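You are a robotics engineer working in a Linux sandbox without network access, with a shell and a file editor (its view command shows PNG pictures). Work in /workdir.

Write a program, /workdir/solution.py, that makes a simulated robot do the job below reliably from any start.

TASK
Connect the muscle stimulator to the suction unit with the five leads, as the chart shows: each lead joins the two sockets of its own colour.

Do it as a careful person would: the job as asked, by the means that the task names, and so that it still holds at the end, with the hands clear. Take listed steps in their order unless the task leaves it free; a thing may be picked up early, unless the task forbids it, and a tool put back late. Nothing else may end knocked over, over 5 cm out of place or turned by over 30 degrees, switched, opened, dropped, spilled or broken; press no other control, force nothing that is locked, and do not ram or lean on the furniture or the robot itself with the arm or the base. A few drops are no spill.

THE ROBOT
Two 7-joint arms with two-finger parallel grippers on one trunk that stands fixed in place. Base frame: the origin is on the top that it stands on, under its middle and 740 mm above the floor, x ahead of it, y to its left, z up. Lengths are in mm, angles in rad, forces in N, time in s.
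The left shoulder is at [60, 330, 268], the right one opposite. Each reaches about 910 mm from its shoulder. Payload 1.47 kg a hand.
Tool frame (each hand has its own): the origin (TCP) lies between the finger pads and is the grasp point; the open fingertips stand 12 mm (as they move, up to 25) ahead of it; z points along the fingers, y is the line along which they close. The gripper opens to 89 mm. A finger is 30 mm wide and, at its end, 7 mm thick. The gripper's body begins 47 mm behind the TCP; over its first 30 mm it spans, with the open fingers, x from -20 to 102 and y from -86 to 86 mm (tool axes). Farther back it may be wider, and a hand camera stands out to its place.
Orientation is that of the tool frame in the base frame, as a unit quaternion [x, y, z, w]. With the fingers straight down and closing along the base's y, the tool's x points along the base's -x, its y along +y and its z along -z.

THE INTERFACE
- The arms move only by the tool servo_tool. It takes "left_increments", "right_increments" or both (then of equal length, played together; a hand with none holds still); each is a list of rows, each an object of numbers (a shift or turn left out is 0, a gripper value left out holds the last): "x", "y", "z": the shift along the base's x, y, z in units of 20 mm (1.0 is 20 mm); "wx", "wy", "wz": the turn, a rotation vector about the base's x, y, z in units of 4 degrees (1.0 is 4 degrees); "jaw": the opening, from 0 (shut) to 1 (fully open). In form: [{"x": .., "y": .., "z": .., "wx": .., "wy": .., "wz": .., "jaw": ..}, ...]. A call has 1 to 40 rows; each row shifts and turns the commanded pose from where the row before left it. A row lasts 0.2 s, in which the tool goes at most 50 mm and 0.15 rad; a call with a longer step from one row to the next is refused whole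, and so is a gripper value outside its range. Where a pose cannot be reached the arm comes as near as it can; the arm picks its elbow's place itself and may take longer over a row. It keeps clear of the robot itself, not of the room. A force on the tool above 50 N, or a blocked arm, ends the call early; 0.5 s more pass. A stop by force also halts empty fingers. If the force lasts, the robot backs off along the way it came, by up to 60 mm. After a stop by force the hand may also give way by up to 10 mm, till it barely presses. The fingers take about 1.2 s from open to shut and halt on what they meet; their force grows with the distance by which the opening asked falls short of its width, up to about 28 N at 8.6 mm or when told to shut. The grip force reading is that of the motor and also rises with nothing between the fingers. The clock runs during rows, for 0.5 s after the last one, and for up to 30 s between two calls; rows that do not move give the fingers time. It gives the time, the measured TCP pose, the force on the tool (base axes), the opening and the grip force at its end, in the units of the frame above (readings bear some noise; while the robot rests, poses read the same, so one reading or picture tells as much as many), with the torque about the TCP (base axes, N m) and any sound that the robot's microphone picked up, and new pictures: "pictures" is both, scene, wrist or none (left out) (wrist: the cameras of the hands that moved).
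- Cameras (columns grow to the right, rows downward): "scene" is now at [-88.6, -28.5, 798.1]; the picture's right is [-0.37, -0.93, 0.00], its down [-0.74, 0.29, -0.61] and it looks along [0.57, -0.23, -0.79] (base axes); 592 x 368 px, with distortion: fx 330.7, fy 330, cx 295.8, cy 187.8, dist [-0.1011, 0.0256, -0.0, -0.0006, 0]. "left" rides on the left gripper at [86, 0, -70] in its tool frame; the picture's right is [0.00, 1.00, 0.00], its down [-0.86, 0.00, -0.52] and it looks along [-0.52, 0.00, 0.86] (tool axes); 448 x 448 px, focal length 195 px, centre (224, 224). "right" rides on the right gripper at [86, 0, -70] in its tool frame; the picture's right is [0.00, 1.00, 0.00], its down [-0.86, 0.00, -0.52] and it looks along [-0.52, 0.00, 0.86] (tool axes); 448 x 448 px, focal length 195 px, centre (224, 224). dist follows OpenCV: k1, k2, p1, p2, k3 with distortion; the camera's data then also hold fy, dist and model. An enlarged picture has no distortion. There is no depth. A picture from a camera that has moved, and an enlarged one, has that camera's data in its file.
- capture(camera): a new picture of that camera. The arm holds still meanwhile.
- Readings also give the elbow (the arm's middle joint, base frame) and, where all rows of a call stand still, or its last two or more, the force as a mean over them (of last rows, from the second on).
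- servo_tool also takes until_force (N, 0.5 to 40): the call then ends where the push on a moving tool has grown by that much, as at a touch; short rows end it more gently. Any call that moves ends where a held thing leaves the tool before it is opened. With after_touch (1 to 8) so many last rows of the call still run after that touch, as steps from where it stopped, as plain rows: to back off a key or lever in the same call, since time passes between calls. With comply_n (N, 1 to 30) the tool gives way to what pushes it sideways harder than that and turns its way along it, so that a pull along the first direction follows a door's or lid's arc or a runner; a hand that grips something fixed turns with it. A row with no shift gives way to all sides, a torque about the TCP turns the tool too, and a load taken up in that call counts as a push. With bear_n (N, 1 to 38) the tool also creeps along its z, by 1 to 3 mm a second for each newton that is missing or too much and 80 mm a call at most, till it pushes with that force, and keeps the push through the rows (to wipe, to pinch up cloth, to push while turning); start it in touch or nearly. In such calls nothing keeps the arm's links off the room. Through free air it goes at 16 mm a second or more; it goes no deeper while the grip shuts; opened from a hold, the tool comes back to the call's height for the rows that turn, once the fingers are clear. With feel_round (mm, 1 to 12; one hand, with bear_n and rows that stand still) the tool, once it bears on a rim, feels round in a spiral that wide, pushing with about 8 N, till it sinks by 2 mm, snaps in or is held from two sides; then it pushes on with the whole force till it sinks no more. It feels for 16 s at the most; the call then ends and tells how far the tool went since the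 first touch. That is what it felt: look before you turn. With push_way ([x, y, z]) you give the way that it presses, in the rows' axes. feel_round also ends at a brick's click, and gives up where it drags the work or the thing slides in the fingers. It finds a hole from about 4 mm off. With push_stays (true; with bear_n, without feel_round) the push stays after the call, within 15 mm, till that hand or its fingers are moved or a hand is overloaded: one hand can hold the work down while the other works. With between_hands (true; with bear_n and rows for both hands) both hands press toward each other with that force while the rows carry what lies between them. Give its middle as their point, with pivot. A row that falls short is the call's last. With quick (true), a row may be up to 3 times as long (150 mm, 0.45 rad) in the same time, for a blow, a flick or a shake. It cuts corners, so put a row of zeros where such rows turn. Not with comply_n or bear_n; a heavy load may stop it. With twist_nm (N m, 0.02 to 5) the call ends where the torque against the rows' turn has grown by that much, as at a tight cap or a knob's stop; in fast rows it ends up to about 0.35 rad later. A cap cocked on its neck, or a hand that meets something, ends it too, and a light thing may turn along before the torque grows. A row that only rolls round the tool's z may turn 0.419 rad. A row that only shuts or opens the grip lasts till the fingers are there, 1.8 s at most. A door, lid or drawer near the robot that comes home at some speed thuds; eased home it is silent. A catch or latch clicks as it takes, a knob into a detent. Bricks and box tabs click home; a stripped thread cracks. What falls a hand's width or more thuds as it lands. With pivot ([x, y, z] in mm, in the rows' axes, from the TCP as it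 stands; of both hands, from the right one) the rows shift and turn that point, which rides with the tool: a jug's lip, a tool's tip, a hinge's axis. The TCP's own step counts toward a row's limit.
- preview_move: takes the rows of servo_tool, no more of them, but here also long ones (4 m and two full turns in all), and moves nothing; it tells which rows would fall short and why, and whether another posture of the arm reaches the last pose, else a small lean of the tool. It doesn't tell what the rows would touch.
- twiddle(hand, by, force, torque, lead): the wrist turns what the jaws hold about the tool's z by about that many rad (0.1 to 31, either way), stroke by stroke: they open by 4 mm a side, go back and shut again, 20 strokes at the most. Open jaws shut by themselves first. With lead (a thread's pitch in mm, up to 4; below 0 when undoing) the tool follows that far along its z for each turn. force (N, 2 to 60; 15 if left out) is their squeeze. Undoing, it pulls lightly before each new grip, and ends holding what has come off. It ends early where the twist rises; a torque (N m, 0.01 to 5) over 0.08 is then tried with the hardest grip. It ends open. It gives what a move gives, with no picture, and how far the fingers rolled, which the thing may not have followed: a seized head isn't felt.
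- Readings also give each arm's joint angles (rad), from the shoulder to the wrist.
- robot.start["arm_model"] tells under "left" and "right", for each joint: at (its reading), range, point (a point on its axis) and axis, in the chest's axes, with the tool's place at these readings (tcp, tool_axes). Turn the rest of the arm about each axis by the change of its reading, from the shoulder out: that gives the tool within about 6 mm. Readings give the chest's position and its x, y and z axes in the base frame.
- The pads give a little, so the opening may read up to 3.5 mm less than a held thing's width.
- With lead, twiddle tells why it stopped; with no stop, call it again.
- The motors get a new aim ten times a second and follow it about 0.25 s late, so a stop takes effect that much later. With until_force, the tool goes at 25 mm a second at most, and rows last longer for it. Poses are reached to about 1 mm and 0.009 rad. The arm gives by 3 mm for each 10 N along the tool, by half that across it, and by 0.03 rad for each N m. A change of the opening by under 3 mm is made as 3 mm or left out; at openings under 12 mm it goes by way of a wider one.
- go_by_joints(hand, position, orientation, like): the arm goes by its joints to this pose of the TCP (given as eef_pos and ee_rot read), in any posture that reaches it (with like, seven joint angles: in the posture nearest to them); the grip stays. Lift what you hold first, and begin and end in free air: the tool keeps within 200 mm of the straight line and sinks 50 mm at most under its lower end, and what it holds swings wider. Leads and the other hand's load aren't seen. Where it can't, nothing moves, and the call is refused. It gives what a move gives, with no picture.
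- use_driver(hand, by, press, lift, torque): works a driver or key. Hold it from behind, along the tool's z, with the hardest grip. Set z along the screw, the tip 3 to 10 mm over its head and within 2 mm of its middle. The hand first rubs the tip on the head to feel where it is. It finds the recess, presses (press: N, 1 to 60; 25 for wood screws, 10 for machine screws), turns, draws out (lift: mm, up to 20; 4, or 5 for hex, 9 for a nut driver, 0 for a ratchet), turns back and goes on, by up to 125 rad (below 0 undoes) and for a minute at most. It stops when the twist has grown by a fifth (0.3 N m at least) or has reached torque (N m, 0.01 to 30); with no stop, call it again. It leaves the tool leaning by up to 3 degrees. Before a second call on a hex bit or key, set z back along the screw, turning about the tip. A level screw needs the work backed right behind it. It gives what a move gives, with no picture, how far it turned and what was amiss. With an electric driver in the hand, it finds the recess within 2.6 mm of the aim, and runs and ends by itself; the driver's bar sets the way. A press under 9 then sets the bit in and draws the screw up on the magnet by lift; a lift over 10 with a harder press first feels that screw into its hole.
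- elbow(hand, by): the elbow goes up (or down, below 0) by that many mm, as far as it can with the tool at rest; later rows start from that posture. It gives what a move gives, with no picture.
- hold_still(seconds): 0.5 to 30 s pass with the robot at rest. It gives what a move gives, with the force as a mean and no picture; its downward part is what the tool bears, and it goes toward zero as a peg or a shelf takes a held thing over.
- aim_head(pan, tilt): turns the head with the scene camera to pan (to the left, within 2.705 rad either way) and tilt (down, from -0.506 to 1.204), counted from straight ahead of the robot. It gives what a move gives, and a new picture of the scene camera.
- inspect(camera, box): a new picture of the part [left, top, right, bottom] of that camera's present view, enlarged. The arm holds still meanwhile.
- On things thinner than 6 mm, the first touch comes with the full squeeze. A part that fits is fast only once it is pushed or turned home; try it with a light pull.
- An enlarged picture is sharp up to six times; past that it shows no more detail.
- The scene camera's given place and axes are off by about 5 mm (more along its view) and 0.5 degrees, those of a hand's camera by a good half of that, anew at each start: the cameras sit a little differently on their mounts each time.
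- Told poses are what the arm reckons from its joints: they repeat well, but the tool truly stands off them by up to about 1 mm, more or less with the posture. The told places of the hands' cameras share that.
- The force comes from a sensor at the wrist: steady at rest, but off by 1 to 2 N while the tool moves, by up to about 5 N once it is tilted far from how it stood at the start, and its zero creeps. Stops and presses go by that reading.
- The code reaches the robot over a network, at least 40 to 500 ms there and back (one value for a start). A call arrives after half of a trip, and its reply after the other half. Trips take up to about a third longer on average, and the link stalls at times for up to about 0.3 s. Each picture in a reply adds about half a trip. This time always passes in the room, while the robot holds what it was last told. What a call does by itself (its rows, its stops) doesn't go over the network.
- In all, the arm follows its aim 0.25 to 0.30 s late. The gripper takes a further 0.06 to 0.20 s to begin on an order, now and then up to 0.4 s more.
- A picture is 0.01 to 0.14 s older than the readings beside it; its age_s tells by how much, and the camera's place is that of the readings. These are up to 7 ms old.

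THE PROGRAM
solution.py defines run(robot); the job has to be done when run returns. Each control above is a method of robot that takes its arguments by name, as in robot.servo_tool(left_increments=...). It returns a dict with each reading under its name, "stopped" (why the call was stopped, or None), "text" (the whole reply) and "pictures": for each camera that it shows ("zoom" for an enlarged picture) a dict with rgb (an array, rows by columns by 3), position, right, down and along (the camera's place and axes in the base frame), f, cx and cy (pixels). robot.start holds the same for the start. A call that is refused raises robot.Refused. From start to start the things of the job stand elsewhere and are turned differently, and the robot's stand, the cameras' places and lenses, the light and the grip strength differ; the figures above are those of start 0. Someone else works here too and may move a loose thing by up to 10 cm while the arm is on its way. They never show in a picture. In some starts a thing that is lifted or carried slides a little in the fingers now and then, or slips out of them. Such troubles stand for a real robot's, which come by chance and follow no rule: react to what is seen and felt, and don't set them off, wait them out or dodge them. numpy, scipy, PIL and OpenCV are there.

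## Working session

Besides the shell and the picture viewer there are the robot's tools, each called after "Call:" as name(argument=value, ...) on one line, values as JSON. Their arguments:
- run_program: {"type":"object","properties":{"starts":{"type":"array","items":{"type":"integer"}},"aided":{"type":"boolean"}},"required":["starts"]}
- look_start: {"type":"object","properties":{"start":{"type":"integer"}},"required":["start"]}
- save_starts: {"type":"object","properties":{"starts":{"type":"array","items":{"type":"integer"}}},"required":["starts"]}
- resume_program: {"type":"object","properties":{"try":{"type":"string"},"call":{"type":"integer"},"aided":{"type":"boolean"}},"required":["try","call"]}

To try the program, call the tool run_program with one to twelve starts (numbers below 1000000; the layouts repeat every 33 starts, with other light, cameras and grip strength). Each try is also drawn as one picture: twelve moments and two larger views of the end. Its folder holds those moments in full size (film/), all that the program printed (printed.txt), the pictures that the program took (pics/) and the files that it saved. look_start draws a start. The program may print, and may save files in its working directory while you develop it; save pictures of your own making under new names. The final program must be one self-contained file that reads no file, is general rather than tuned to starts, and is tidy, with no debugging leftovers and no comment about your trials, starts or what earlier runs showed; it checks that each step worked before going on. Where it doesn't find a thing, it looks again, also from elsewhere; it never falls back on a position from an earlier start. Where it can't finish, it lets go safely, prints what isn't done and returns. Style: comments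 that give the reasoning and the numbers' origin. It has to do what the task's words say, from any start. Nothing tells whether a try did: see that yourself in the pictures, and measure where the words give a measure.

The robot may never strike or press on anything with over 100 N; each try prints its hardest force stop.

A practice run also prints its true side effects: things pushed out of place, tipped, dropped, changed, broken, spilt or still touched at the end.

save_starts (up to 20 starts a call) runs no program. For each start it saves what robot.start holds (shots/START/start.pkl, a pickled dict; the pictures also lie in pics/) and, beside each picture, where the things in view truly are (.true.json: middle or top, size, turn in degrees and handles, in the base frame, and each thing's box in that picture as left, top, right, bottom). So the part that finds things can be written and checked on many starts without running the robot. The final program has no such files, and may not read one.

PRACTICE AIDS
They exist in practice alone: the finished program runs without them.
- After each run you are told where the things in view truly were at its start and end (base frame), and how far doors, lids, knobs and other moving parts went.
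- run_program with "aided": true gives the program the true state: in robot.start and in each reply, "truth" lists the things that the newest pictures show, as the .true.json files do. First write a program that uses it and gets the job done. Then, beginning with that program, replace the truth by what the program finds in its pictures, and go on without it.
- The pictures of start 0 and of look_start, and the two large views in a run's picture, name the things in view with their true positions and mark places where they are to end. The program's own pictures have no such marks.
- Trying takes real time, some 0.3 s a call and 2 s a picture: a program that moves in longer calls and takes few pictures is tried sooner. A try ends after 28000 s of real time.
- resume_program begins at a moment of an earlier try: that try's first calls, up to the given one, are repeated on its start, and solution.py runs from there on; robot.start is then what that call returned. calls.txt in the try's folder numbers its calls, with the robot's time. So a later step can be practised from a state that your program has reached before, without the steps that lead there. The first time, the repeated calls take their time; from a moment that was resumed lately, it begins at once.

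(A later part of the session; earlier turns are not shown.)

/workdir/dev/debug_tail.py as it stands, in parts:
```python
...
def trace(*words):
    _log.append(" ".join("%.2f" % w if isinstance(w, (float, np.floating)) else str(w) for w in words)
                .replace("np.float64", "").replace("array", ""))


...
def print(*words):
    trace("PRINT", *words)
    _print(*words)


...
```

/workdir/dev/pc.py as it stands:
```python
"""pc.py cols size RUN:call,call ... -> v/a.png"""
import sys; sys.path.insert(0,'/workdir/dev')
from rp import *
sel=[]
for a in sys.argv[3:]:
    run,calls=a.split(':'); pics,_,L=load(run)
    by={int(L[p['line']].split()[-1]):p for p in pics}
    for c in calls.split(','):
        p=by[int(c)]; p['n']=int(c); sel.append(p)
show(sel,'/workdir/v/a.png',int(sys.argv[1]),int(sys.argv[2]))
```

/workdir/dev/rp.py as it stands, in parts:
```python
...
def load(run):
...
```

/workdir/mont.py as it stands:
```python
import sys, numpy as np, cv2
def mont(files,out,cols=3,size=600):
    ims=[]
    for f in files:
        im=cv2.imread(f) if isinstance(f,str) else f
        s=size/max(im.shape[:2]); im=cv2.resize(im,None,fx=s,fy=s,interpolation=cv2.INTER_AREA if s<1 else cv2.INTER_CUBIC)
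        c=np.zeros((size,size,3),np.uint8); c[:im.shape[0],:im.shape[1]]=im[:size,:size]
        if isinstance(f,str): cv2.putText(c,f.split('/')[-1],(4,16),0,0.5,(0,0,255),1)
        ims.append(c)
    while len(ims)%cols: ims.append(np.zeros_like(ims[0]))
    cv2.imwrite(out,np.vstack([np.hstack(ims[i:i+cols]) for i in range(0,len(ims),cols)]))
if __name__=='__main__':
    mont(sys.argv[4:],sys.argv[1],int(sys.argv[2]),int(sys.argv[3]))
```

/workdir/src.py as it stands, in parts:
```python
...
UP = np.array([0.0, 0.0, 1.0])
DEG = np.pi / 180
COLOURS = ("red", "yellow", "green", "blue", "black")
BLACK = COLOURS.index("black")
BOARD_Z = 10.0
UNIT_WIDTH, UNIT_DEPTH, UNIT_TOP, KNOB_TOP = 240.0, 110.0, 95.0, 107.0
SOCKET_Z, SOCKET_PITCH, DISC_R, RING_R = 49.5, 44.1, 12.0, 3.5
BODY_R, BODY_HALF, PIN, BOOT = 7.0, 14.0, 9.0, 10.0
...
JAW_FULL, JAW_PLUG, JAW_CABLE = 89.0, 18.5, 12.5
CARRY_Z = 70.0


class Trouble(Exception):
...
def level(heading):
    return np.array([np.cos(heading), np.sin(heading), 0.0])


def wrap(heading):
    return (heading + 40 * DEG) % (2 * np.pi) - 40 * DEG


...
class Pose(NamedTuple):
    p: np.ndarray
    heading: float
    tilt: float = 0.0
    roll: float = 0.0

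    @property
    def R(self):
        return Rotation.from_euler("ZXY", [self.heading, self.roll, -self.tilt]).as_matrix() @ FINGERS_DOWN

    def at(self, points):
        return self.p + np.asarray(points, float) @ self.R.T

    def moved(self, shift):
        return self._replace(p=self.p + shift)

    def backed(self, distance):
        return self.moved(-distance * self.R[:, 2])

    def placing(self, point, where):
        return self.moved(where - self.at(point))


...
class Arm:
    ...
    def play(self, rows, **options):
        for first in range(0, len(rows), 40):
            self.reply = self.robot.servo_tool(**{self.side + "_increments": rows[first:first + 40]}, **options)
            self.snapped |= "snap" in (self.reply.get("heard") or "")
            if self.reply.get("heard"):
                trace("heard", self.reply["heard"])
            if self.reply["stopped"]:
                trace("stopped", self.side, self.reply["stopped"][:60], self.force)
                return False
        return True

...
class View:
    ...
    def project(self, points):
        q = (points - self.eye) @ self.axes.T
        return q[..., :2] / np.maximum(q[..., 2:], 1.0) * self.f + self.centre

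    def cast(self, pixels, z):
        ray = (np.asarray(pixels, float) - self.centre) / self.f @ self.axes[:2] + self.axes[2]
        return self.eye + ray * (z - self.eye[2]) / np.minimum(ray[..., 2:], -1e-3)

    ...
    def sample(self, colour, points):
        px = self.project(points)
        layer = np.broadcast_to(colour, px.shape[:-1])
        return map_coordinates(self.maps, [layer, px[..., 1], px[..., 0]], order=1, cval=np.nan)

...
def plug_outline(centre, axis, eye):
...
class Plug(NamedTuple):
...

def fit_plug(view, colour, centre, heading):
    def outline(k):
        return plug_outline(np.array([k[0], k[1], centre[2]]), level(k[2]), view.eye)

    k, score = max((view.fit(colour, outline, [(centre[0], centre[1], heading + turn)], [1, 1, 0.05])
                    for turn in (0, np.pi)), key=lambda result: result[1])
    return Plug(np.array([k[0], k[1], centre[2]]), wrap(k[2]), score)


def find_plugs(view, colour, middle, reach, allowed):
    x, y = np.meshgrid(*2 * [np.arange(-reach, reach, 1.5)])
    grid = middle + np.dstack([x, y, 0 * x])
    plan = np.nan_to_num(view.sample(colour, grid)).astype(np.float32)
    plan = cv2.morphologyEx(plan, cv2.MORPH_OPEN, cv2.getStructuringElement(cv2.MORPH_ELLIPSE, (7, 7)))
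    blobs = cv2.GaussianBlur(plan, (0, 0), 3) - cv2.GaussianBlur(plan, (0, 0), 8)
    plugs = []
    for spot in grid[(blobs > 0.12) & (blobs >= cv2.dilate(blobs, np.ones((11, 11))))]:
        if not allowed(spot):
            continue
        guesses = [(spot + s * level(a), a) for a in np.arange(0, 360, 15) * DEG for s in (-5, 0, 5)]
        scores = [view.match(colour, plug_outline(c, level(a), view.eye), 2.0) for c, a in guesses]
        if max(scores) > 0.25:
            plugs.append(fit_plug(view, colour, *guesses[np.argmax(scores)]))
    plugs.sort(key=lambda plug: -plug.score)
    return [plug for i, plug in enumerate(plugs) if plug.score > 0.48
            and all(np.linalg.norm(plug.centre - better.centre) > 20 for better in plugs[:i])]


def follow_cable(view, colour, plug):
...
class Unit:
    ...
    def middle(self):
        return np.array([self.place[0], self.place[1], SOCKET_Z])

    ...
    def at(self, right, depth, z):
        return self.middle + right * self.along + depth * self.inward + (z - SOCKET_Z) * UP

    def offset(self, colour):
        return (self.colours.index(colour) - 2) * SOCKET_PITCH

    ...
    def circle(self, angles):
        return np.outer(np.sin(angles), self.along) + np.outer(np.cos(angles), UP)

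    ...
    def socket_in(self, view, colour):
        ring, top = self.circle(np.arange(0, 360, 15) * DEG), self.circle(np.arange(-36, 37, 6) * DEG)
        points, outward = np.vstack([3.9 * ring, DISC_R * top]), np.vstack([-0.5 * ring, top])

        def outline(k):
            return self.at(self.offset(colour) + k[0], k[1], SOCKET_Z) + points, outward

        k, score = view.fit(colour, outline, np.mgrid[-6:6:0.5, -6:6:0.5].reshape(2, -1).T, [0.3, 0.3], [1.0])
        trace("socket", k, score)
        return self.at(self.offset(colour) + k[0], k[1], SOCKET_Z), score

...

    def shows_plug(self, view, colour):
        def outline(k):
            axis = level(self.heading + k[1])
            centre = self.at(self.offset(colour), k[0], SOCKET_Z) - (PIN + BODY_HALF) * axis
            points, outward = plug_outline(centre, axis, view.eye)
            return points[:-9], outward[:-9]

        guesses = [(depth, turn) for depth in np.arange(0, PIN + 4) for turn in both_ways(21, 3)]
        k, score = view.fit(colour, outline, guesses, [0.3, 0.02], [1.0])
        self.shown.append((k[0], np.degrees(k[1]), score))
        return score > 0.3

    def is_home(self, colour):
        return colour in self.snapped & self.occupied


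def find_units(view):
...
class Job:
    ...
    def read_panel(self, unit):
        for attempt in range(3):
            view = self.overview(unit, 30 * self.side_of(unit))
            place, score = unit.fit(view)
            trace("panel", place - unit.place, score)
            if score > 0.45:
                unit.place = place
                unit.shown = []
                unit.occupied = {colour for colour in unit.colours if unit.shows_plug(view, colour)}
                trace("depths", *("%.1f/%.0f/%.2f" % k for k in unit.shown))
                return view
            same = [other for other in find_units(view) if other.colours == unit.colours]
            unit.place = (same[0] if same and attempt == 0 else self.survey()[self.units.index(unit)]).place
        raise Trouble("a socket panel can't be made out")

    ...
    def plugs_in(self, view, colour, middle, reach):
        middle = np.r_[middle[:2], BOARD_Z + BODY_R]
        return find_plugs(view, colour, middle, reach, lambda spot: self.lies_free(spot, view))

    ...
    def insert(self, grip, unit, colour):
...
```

View /workdir/v/a.png

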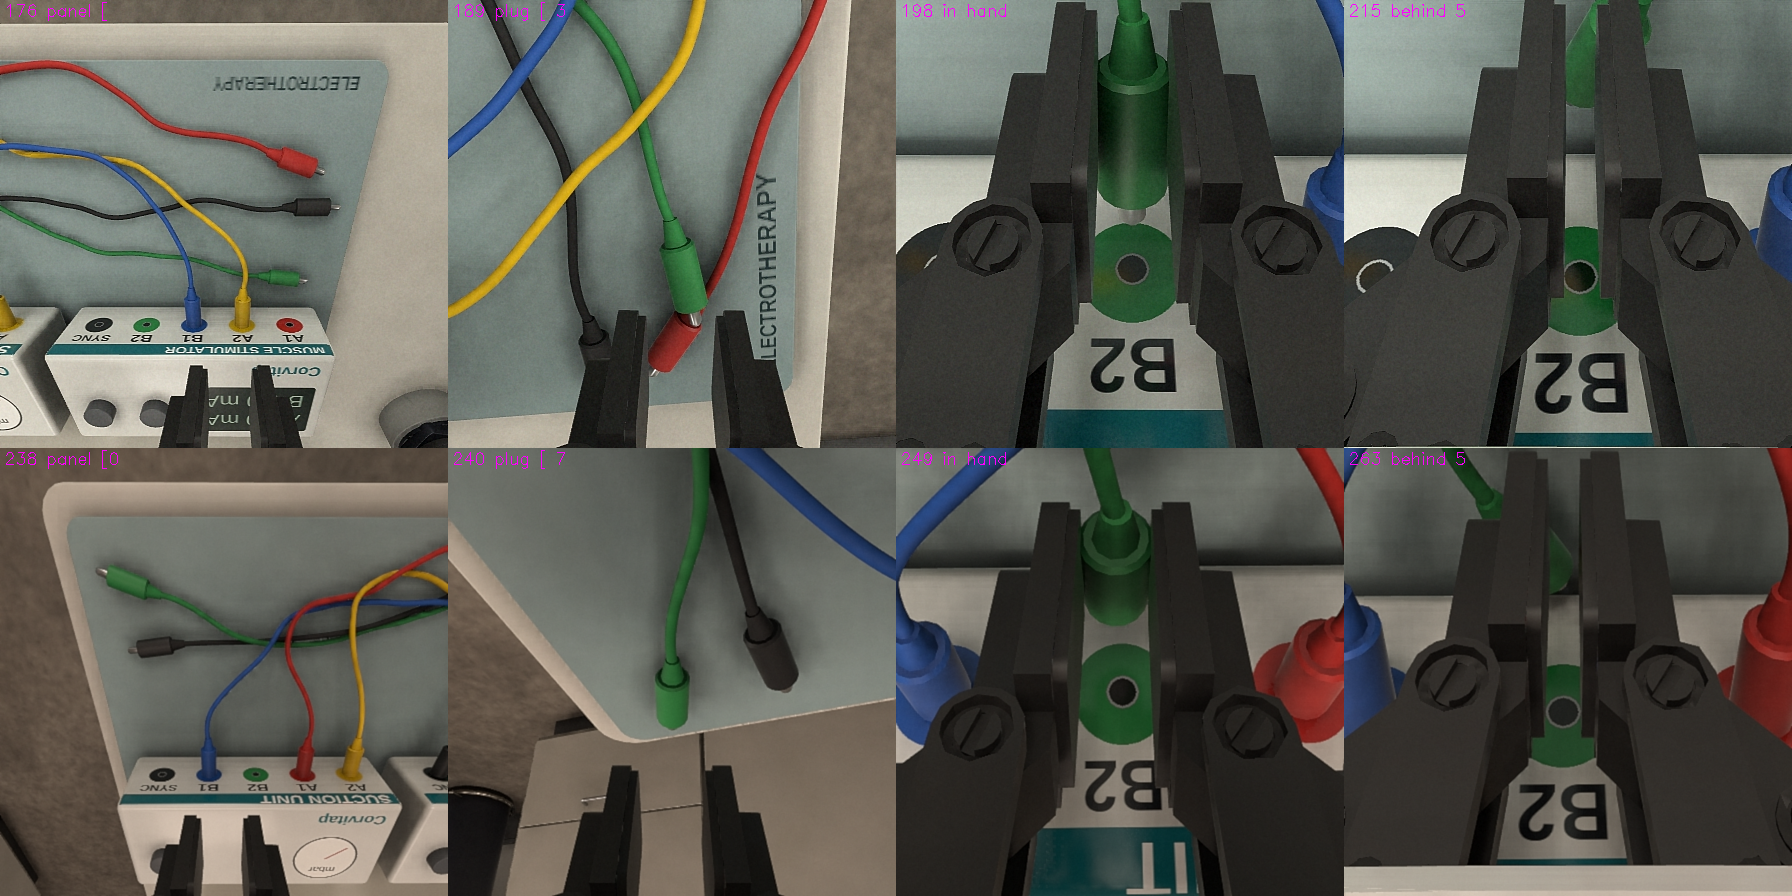

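```bash
cd /workdir && n=$(grep -n -m1 PRINT runs/027_start230/log.txt | cut -d: -f1); tail -n +$n runs/027_start230/log.txt | sed 's/  */ /g' | awk '/^==/{print ""; printf "%s ", $0} /^ pic/{printf "p%s ", $2} /^grasp|^in hand|^socket|^aside/{printf "%s ", $0} /^down/{printf "dz%s ", $5} /^felt/{printf "%s ", substr($0,1,28)} /^behind/{b=1} /^seat/{b=0} /^ press/{if(!b && $2>2) printf "%.0f@%.1f ", $2,$3} /^heard/{printf "SNAP "}' | cut -c1-420; grep -h lanes runs/027_start2*/log.txt
```

```text
== plug_in 1 green 454.30 p278 p288 
== plug_in 1 green 492.30 p304 p306 grasp [126.25 10. -8. ] 18.50 True dz[0.1 p315 in hand [-1.68 -0.13 -2.26] 18.38 0.54 
== plug_in 1 green 527.50 p325 p327 grasp [131.5 10. -10. ] 18.50 True dz[0.5 p336 in hand [-1.34 -0.22 -1.98] 16.17 0.38 
== plug_in 1 black 564.60 p346 p348 grasp [41.33 0. 0. ] 18.50 True dz] p357 in hand [-0.83 -0.25 -0.43] 5.48 0.91 socket [-0.75 1.05] 0.74 2@-1.3 4@-0.4 8@1.2 11@1.9 16@2.6 SNAP 16@6.7 
== plug_in 0 red 604.90 p374 p376 grasp [172.65 0. 0. ] 18.50 True dz] p385 in hand [-0.26 -0.07 -0.1 ] 1.98 0.72 socket [-0.82 0.5 ] 0.97 2@-0.4 6@0.9 9@2.1 12@2.8 15@3.3 SNAP 13@7.4 p400 p404 
== plug_in 1 green 660.60 p408 p410 aside [ 63.5 -97.56 0. ] grasp [82.78 20. 0. ] 12.50 False dz3.41] 
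== plug_in 1 green 679.20 p419 p429 
== plug_in 1 green 718.60 p445 p455 
== plug_in 1 green 756.10 p471 p481 p497 p501 
== plug_in 1 green 800.90 p505 p515 
== plug_in 1 green 838.60 p530 p540 
== plug_in 1 green 876.00 p556 p566 
== plug_in 1 green 911.70 p581 p583 aside [ 66.88 -97. 0. ] grasp [114.7 25. -2. ] 12.50 False dz0.05] p595 p602 p606 
lanes {0: (126.24970447322683), 1: (64.1038572106905), 3: (157.10805209934608), 2: (33.44104687994899), 4: (95.22451701119566)}
lanes {0: (126.2223206295049), 1: (64.1647626754905), 3: (157.25700104402077), 2: (33.30322069964981), 4: (95.0827754244908)}
lanes {0: (126.70152605039608), 1: (64.62105033023336), 3: (157.6626285800101), 2: (33.79328842175044), 4: (95.58007328024559)}
lanes {0: (125.66082385360528), 1: (63.91576535145338), 3: (156.58165806122855), 2: (33.131989564977395), 4: (94.78646533828902)}
lanes {0: (126.55495972043049), 1: (64.46558764082741), 3: (157.41652261736047), 2: (33.32041106609508), 4: (95.1832267398963)}
lanes {0: (126.32281779183553), 1: (64.25163295526711), 3: (157.17159370346658), 2: (33.361660795848195), 4: (95.11765553885913)}
lanes {0: (126.3127861547195), 1: (64.32199813532384), 3: (157.4445856125431), 2: (33.508221132954006), 4: (95.21610437320622)}
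lanes {0: (126.04901445967114), 1: (64.00471042297356), 3: (156.81717796901458), 2: (33.33824258562605), 4: (94.980041862641)}
lanes {0: (126.24457766079448), 1: (64.4401995141021), 3: (157.2294847510546), 2: (33.67893292449296), 4: (95.42229726268594)}
lanes {0: (126.3086993135044), 1: (64.60650345648244), 3: (157.22821557230395), 2: (33.52775717301633), 4: (-20.92571972868889)}
lanes {0: (126.1639601875527), 1: (64.30003731790889), 3: (157.02762891473955), 2: (33.30610133150598), 4: (95.19297061718459)}
lanes {0: (126.50693772677857), 1: (64.5458217152443), 3: (157.4774411172199), 2: (33.60607959358444), 4: (95.45498507421333)}
```

```bash
cd /workdir && grep -B3 -m1 "can't get" runs/027_start203/log.txt | grep pic; python3 dev/pc.py 4 448 027_start230:278,304,306,315,419,581,602 027_start203:$(grep -B3 -m1 "can't get" runs/027_start203/log.txt | grep pic | awk '{print $2}')
```

```text
   pic 251
```

View /workdir/v/a.png

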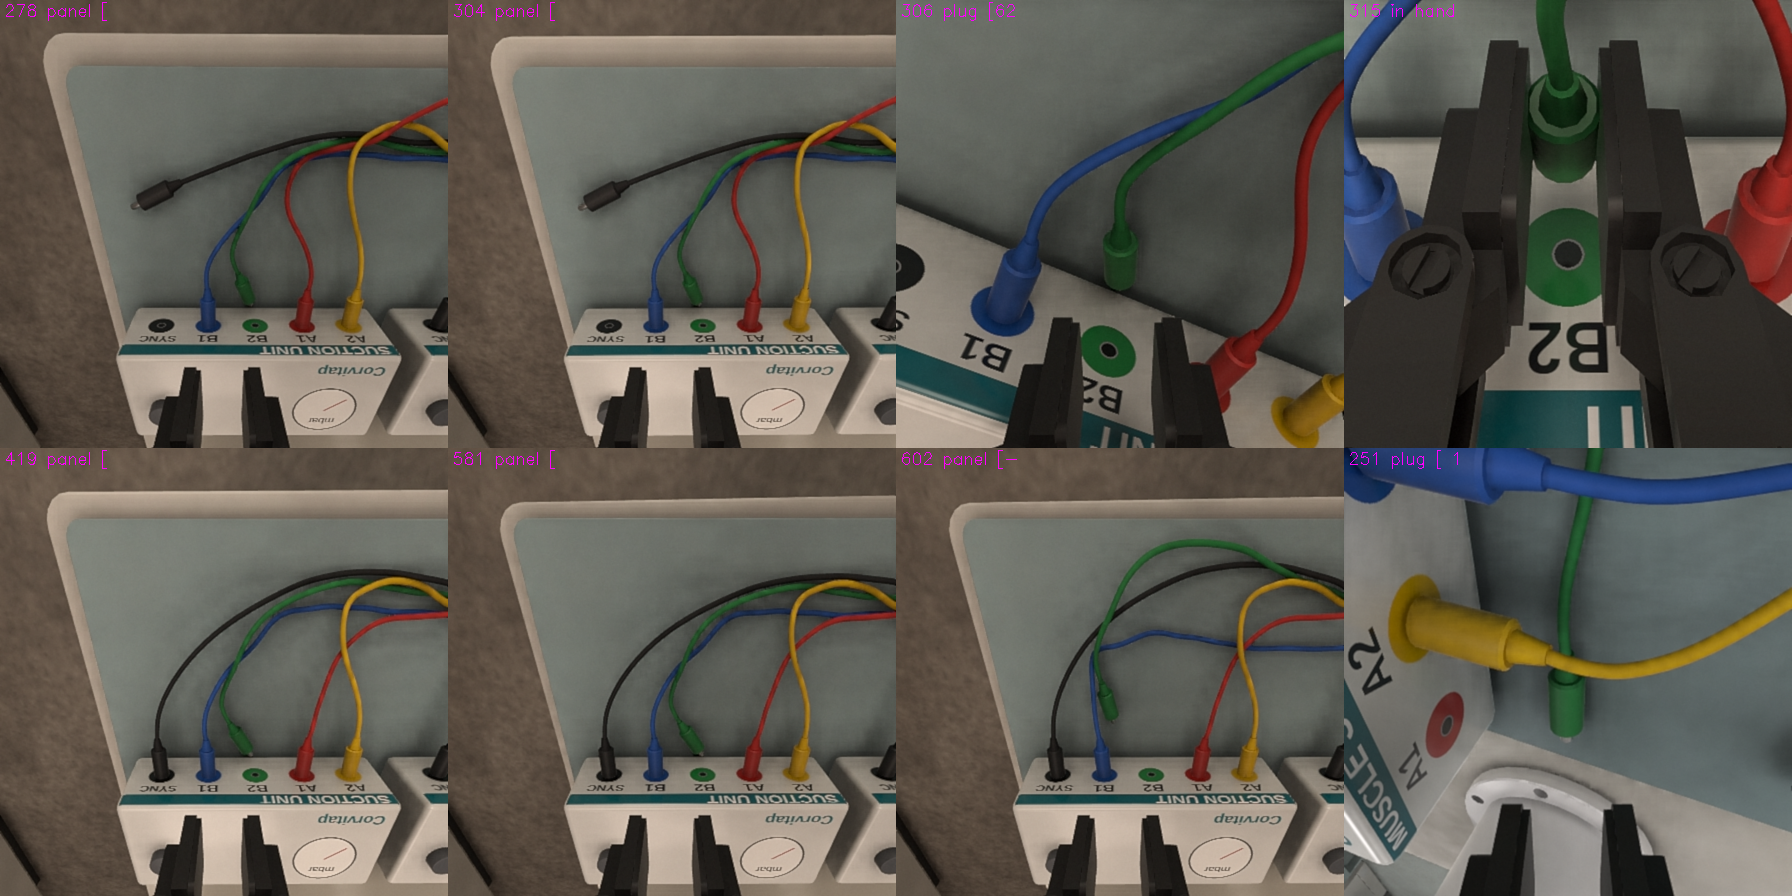

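```bash
cd /workdir && cat > dev/st.py <<'EOF'
import sys, glob, re, numpy as np
def nums(l): return [float(x) for x in re.findall(r'-?\d+\.?\d*(?:e-?\d+)?',l)]
def pushes(pattern):
    out=[]
    for f in sorted(glob.glob(pattern)):
        cur=None; rec={}
        for l in open(f):
            if l.startswith('=='): rec=dict(run=f.split('/')[-2],name=' '.join(l.split()[2:4]))
            elif l.startswith('grasp'): rec['grasp']=nums(l)
            elif l.startswith('down'): rec['down']=nums(l)
            elif l.startswith('   pic'): rec['lastpic']=int(l.split()[-1])
            elif l.startswith('in hand'): rec['hand']=nums(l); rec['pic']=rec['lastpic']
            elif l.startswith('socket'): rec['socket']=nums(l)
            elif l.startswith('seat'): rec['seat']=nums(l); cur=[]
            elif l.startswith('   press') and cur is not None: cur.append(nums(l))
            elif l.startswith('push') and cur is not None:
                out.append(dict(rec,P=np.array(cur),ok='True' in l)); cur=None
    return out
if __name__=='__main__':
    import cv2
    S=pushes(sys.argv[1]); runs=sorted(set(s['run'] for s in S)); ims=[]
    for r in runs:
        im=np.full((260,400,3),255,np.uint8)
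        for d in range(-3,14,3): cv2.line(im,(20+(d+3)*22,0),(20+(d+3)*22,260),(0,0,0) if d in (0,9) else (220,220,220),1)
        for F in range(0,41,10): cv2.line(im,(0,250-F*6),(400,250-F*6),(220,220,220),1)
        for s in S:
            if s['run']!=r: continue
            pts=np.c_[20+(s['P'][:,1]+3)*22,250-s['P'][:,0]*6].astype(np.int32)
            col=(0,0,255) if not s['ok'] else (200,100,0) if s['seat'][1]<12 else (0,160,0)
            cv2.polylines(im,[pts],False,col,1,cv2.LINE_AA); cv2.circle(im,tuple(int(k) for k in pts[-2]),2,col,-1)
        cv2.putText(im,r[-8:]+' sock %.1f'%np.mean([s['socket'][1] for s in S if s['run']==r]),(4,14),0,0.5,(0,0,0),1); ims.append(im)
    while len(ims)%4: ims.append(ims[0]*0)
    cv2.imwrite('/workdir/v/a.png',np.vstack([np.hstack(ims[i:i+4]) for i in range(0,len(ims),4)]))
    np.set_printoptions(precision=2,suppress=True)
    for lo,hi in ((-5,7),(7,17),(17,40)):
        K=[s for s in S if s['ok'] and lo<s['seat'][1]<=hi]
        if K:
            a=np.array([np.r_[s['P'][-1,2:6],s['P'][-2,2:6],s['hand'][:4]] for s in K]); print(lo,hi,len(K),a.mean(0),a.std(0))
EOF
python3 dev/st.py 'runs/027_*/log.txt'
```

```text
-5 7 78 [-0.21 -0.34  0.68  1.82 -0.13 -0.41 -0.    2.   -0.32 -0.07 -0.25  3.6 ] [0.27 0.28 1.65 1.86 0.29 0.3  1.55 1.58 0.4  0.29 0.39 1.82]
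7 17 14 [-0.33 -0.21  0.87  1.69 -0.14 -0.23  0.86  0.81  0.06 -0.1   0.07  1.06] [0.26 0.33 1.74 2.47 0.36 0.34 1.97 1.72 0.37 0.49 0.3  2.15]
17 40 19 [-0.1   0.07  0.57  0.13  0.01  0.13  0.21 -0.05  0.36  0.06  0.2  -0.44] [0.28 0.41 1.31 1.53 0.31 0.35 1.01 1.14 0.44 0.44 0.34 2.22]
```

View /workdir/v/a.png

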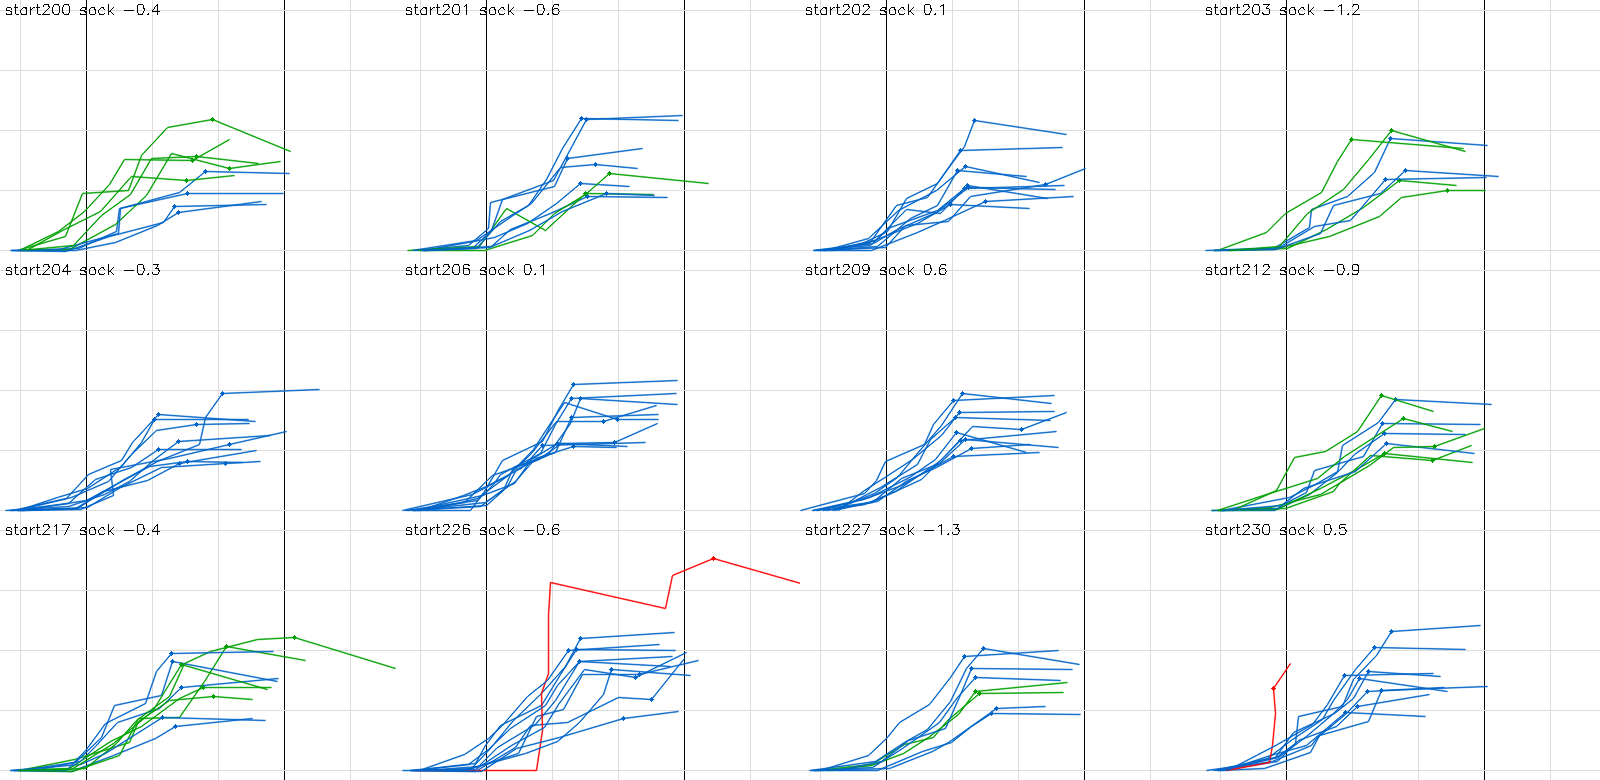

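```bash
cd /workdir && python3 - <<'EOF'
import pickle
S=pickle.load(open('runs/022_start106/shots.pkl','rb'))
for t in S[-2]['truth'][:30]:
    if 'stim' in t.get('name','') or 'blue' in t.get('name',''): print(t)
print(len(S[-2]['truth']), S[-2]['truth'][0].keys())
EOF
```

```text
{'name': 'blue lead', 'centre': [497.0, -313.0, 13.0], 'corners': [[294.0, -355.0, 17.0], [699.0, -271.0, 17.0], [699.0, -271.0, 17.0], [294.0, -355.0, 17.0]], 'top_z': 17.0}
{'name': 'blue plug', 'centre': [273.0, -360.0, 17.0], 'size': [14.0, 14.0, 48.0], 'yaw': -83.0, 'tilt': 90, 'foot_top_z': [10.0, 24.0]}
{'name': 'blue plug', 'centre': [721.0, -266.0, 17.0], 'size': [14.0, 14.0, 48.0], 'yaw': -79.0, 'tilt': 90, 'foot_top_z': [10.0, 24.0]}
{'name': 'muscle stimulator', 'centre': [326.0, -132.0, 59.0], 'size': [240.0, 110.0, 97.0], 'yaw': 12.0, 'tilt': 0, 'foot_top_z': [10.0, 107.0]}
16 dict_keys(['name', 'centre', 'corners', 'top_z'])
```

```bash
cd /workdir && cat > dev/t13.py <<'EOF'
import sys; sys.path.insert(0,'/workdir'); sys.path.insert(0,'/workdir/dev')
import pickle, time, glob
from src import *
from rp import load
np.set_printoptions(precision=1,suppress=True,linewidth=200)
class R: start=pickle.load(open('shots/0/start.pkl','rb'))
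job=Job(R)
for run in sys.argv[1:]:
    pics,shift,L=load(run)
    us=[find_units(View(p,shift))[0] for p in pics if p['label'].startswith('unit')]
    job.units=sorted(us,key=lambda u:u.middle@us[0].along); mid=(us[0].middle+us[1].middle)/2; u=job.units[0]
    out=[]
    for p in [p for p in pics if p['label'].startswith('panel')][:14]:
        v=View(p,shift)
        for q in job.plugs_in(v,BLACK,v.eye,300):
            d=q.centre-mid
            out.append('%d:(%.0f,%.0f) %.2f c%d'%(p['n'],d@u.along,-d@u.inward,q.score,len(follow_cable(v,BLACK,q))))
    print(run,' '.join(out))
EOF
python3 dev/t13.py 027_start226 027_start230 027_start217 027_start202
```

```text
027_start226 4:(-229,96) 0.88 c8 4:(16,-21) 0.49 c8 5:(-229,96) 0.89 c8 8:(229,95) 0.89 c8 11:(230,95) 0.89 c8 14:(-228,96) 0.88 c8 17:(230,95) 0.89 c8 20:(230,95) 0.89 c8 23:(-227,96) 0.87 c8 28:(-227,96) 0.87 c8 31:(-227,97) 0.88 c5 34:(-227,97) 0.88 c6 36:(231,97) 0.89 c8 39:(232,97) 0.87 c8 41:(-226,98) 0.89 c6
027_start230 4:(-229,96) 0.79 c8 5:(-229,96) 0.79 c8 8:(229,96) 0.82 c8 11:(229,96) 0.82 c8 14:(-228,96) 0.80 c8 17:(-23,-3) 0.66 c8 20:(215,108) 0.79 c8 23:(217,105) 0.84 c8 26:(-22,-1) 0.67 c8 26:(-187,19) 0.51 c0 30:(218,106) 0.84 c7 30:(42,128) 0.62 c3 30:(79,119) 0.49 c0 34:(219,109) 0.84 c8 36:(219,109) 0.84 c8 39:(219,110) 0.85 c8 42:(219,112) 0.85 c8
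027_start217 4:(-229,97) 0.73 c8 5:(-229,97) 0.74 c8 8:(229,94) 0.72 c8 11:(230,94) 0.72 c8 14:(-228,97) 0.77 c8 17:(-24,-1) 0.68 c8 20:(207,104) 0.76 c6 23:(210,104) 0.82 c8 23:(55,134) 0.51 c4 26:(-23,-1) 0.69 c8 30:(211,104) 0.79 c7 30:(96,129) 0.51 c1 33:(212,105) 0.82 c8 36:(-22,0) 0.70 c8 40:(-22,0) 0.69 c8
027_start202 4:(-229,95) 0.81 c8 5:(-229,95) 0.82 c8 8:(229,96) 0.82 c8 11:(229,96) 0.84 c8 14:(-228,95) 0.83 c8 17:(-23,-2) 0.71 c8 20:(211,106) 0.79 c8 23:(215,109) 0.86 c8 23:(-16,-19) 0.48 c1 26:(-24,-2) 0.70 c8 30:(214,108) 0.85 c8 30:(54,123) 0.52 c4 33:(215,106) 0.87 c8 36:(-23,2) 0.68 c8 40:(-23,-1) 0.69 c8
```

```bash
cd /workdir && python3 - <<'EOF'
s=open('src.py').read()
def cut(a,b,new):
    global s
    i=s.index(a); j=s.index(b,i); s=s[:i]+new+s[j:]
def rep(a,b):
    global s
    assert a in s, a
    s=s.replace(a,b)
rep("SOCKET_Z, SOCKET_PITCH, DISC_R, RING_R = 49.5, 44.1, 12.0, 3.5","SOCKET_Z, SOCKET_PITCH, DISC_R, RING_R = 50.0, 44.1, 12.0, 3.9")
rep("3.9 * ring","RING_R * ring")
rep('self.reply["stopped"][:60]','self.reply["stopped"][:300 if "passed" in self.reply["stopped"] else 20]')
# plugs with a pitch
rep('''    heading: float
    score: float = 0.0

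    def shifted(self, forward):''','''    heading: float
    pitch: float = 0.0
    score: float = 0.0

    @property
    def axis(self):
        return np.cos(self.pitch) * level(self.heading) - np.sin(self.pitch) * UP

    def shifted(self, forward):''')
cut("def fit_plug(","def find_plugs(",'''def fit_plug(view, colour, centre, headings, pitches=(0,)):
    def fit(heading, pitch):
        def plug(k):
            return Plug(np.array([k[0], k[1], height]), wrap(k[2]), pitch)

        height = BOARD_Z + BODY_R * np.cos(pitch) + BODY_HALF * np.sin(pitch)
        x, y, _ = view.cast(view.project(centre), height)
        k, score = view.fit(colour, lambda k: plug_outline(plug(k).centre, plug(k).axis, view.eye), [(x, y, heading)], [1, 1, 0.05])
        return plug(k)._replace(score=score - 0.04 * (pitch > 0))

    return max((fit(heading, pitch) for heading in headings for pitch in pitches), key=lambda plug: plug.score)


''')
rep('''            plugs.append(fit_plug(view, colour, *guesses[np.argmax(scores)]))
''','''            centre, heading = guesses[np.argmax(scores)]
            plug = fit_plug(view, colour, centre, (heading, heading + np.pi))
            if 0.3 < plug.score < 0.75:
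                plug = fit_plug(view, colour, plug.centre, (plug.heading, plug.heading + np.pi), PITCHES)
            plugs.append(plug)
''')
rep("CARRY_Z = 70.0\n","CARRY_Z = 70.0\nPITCHES = np.array([0, 10, 20, 30]) * DEG\n")
cut("    def shows_plug(","    def is_home(",'''    def shows_plug(self, view, colour):
        points = np.array([self.at(self.offset(colour) + side, -out, SOCKET_Z) for side in (-4, -2, 0, 2, 4) for out in range(9, 15)])
        share = np.mean(view.sample(colour, points) > 0.6)
        self.shown.append(share)
        return share > 0.6

''')
rep('''"%.1f/%.0f/%.2f" % k''','''"%.2f" % k''')
open('src.py','w').write(s)
EOF
cat > dev/t14.py <<'EOF'
import sys; sys.path.insert(0,'/workdir'); sys.path.insert(0,'/workdir/dev')
import pickle, time, glob, re
from src import *
from rp import load
from st import nums
np.set_printoptions(precision=2,suppress=True,linewidth=200)
occ={True:[],False:[]}; pit=[]
for run in sorted(glob.glob('runs/027_*')):
    run=run[5:]; pics,shift,L=load(run)
    us=[find_units(View(p,shift))[0] for p in pics if p['label'].startswith('unit')]
    for p in pics:
        if p['label'].startswith('panel'):
            v=View(p,shift); u=min(us,key=lambda u:np.linalg.norm(u.middle-v.eye)); u.place,sc=u.fit(v); u.shown=[]
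            old=nums(L[p['line']+2])[2::3]
            for c,o in zip(u.colours,old):
                u.shows_plug(v,c); occ[o>0.55].append((round(u.shown[-1],2),c,run[-3:],p['n'],o))
        if p['label'].startswith('plug'):
            v=View(p,shift); name=[l for l in L[:p['line']] if l.startswith('==')][-1].split()[3]; k=nums(p['label'])
            c=np.r_[k[4:6] if len(k)>4 else k[:2],17]; h=(k[6] if len(k)>4 else k[2])*DEG
            sc=[fit_plug(v,COLOURS.index(name),c,[h],[q]).score for q in PITCHES]
            pit.append(sc)
            if np.argmax(sc) or sc[0]<0.7: print(run,L[p['line']].split()[-1],name,np.array(sc))
print(sorted(occ[True])[:8]); print(sorted(occ[False])[-8:]); pit=np.array(pit); print(len(pit),np.percentile(pit[:,0]-pit[:,1],[5,25,50,95]))
EOF
python3 dev/t14.py | sed 's/np.float64//g'
```

```text
027_start200 175 yellow [0.66 0.63 0.68 0.6 ]
027_start200 219 green [0.63 0.45 0.47 0.52]
027_start203 251 green [0.58 0.44 0.4  0.27]
027_start203 260 green [0.58 0.44 0.4  0.26]
027_start203 269 green [0.59 0.45 0.41 0.26]
027_start203 278 green [0.58 0.45 0.4  0.27]
027_start203 351 black [0.8  0.81 0.79 0.61]
027_start203 370 black [0.74 0.72 0.8  0.62]
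027_start203 500 green [0.6  0.47 0.45 0.45]
027_start203 509 green [0.6  0.47 0.45 0.45]
027_start206 203 green [0.67 0.53 0.48 0.42]
027_start212 158 yellow [0.69 0.72 0.72 0.58]
027_start212 201 green [0.6  0.43 0.48 0.47]
027_start217 157 yellow [0.65 0.64 0.67 0.54]
027_start217 201 green [0.65 0.52 0.58 0.52]
027_start226 232 green [0.7  0.73 0.78 0.6 ]
027_start226 253 green [0.68 0.71 0.78 0.57]
027_start227 242 green [0.65 0.53 0.38 0.45]
027_start227 251 green [0.66 0.53 0.4  0.37]
027_start227 260 green [0.65 0.53 0.4  0.46]
027_start227 269 green [0.65 0.53 0.38 0.46]
027_start230 204 green [0.7  0.65 0.47 0.37]
027_start230 306 green [0.57 0.62 0.63 0.57]
027_start230 327 green [0.55 0.59 0.64 0.57]
027_start230 410 green [0.53 0.52 0.63 0.56]
027_start230 583 green [0.7  0.73 0.49 0.56]
027_start230 595 green [0.45 0.44 0.53 0.46]
[((1.0), 0, '200', 22, 0.64), ((1.0), 0, '200', 25, 0.64), ((1.0), 0, '200', 32, 0.64), ((1.0), 0, '200', 35, 0.63), ((1.0), 0, '200', 37, 0.64), ((1.0), 0, '200', 39, 0.64), ((1.0), 0, '200', 41, 0.63), ((1.0), 0, '200', 46, 0.65)]
[((1.0), 2, '212', 54, 0.52), ((1.0), 2, '212', 55, 0.52), ((1.0), 2, '212', 56, 0.52), ((1.0), 2, '212', 58, 0.53), ((1.0), 2, '212', 60, 0.54), ((1.0), 2, '212', 62, 0.53), ((1.0), 2, '212', 64, 0.51), ((1.0), 2, '212', 65, 0.54)]
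211 [0.   0.01 0.02 0.18]
```

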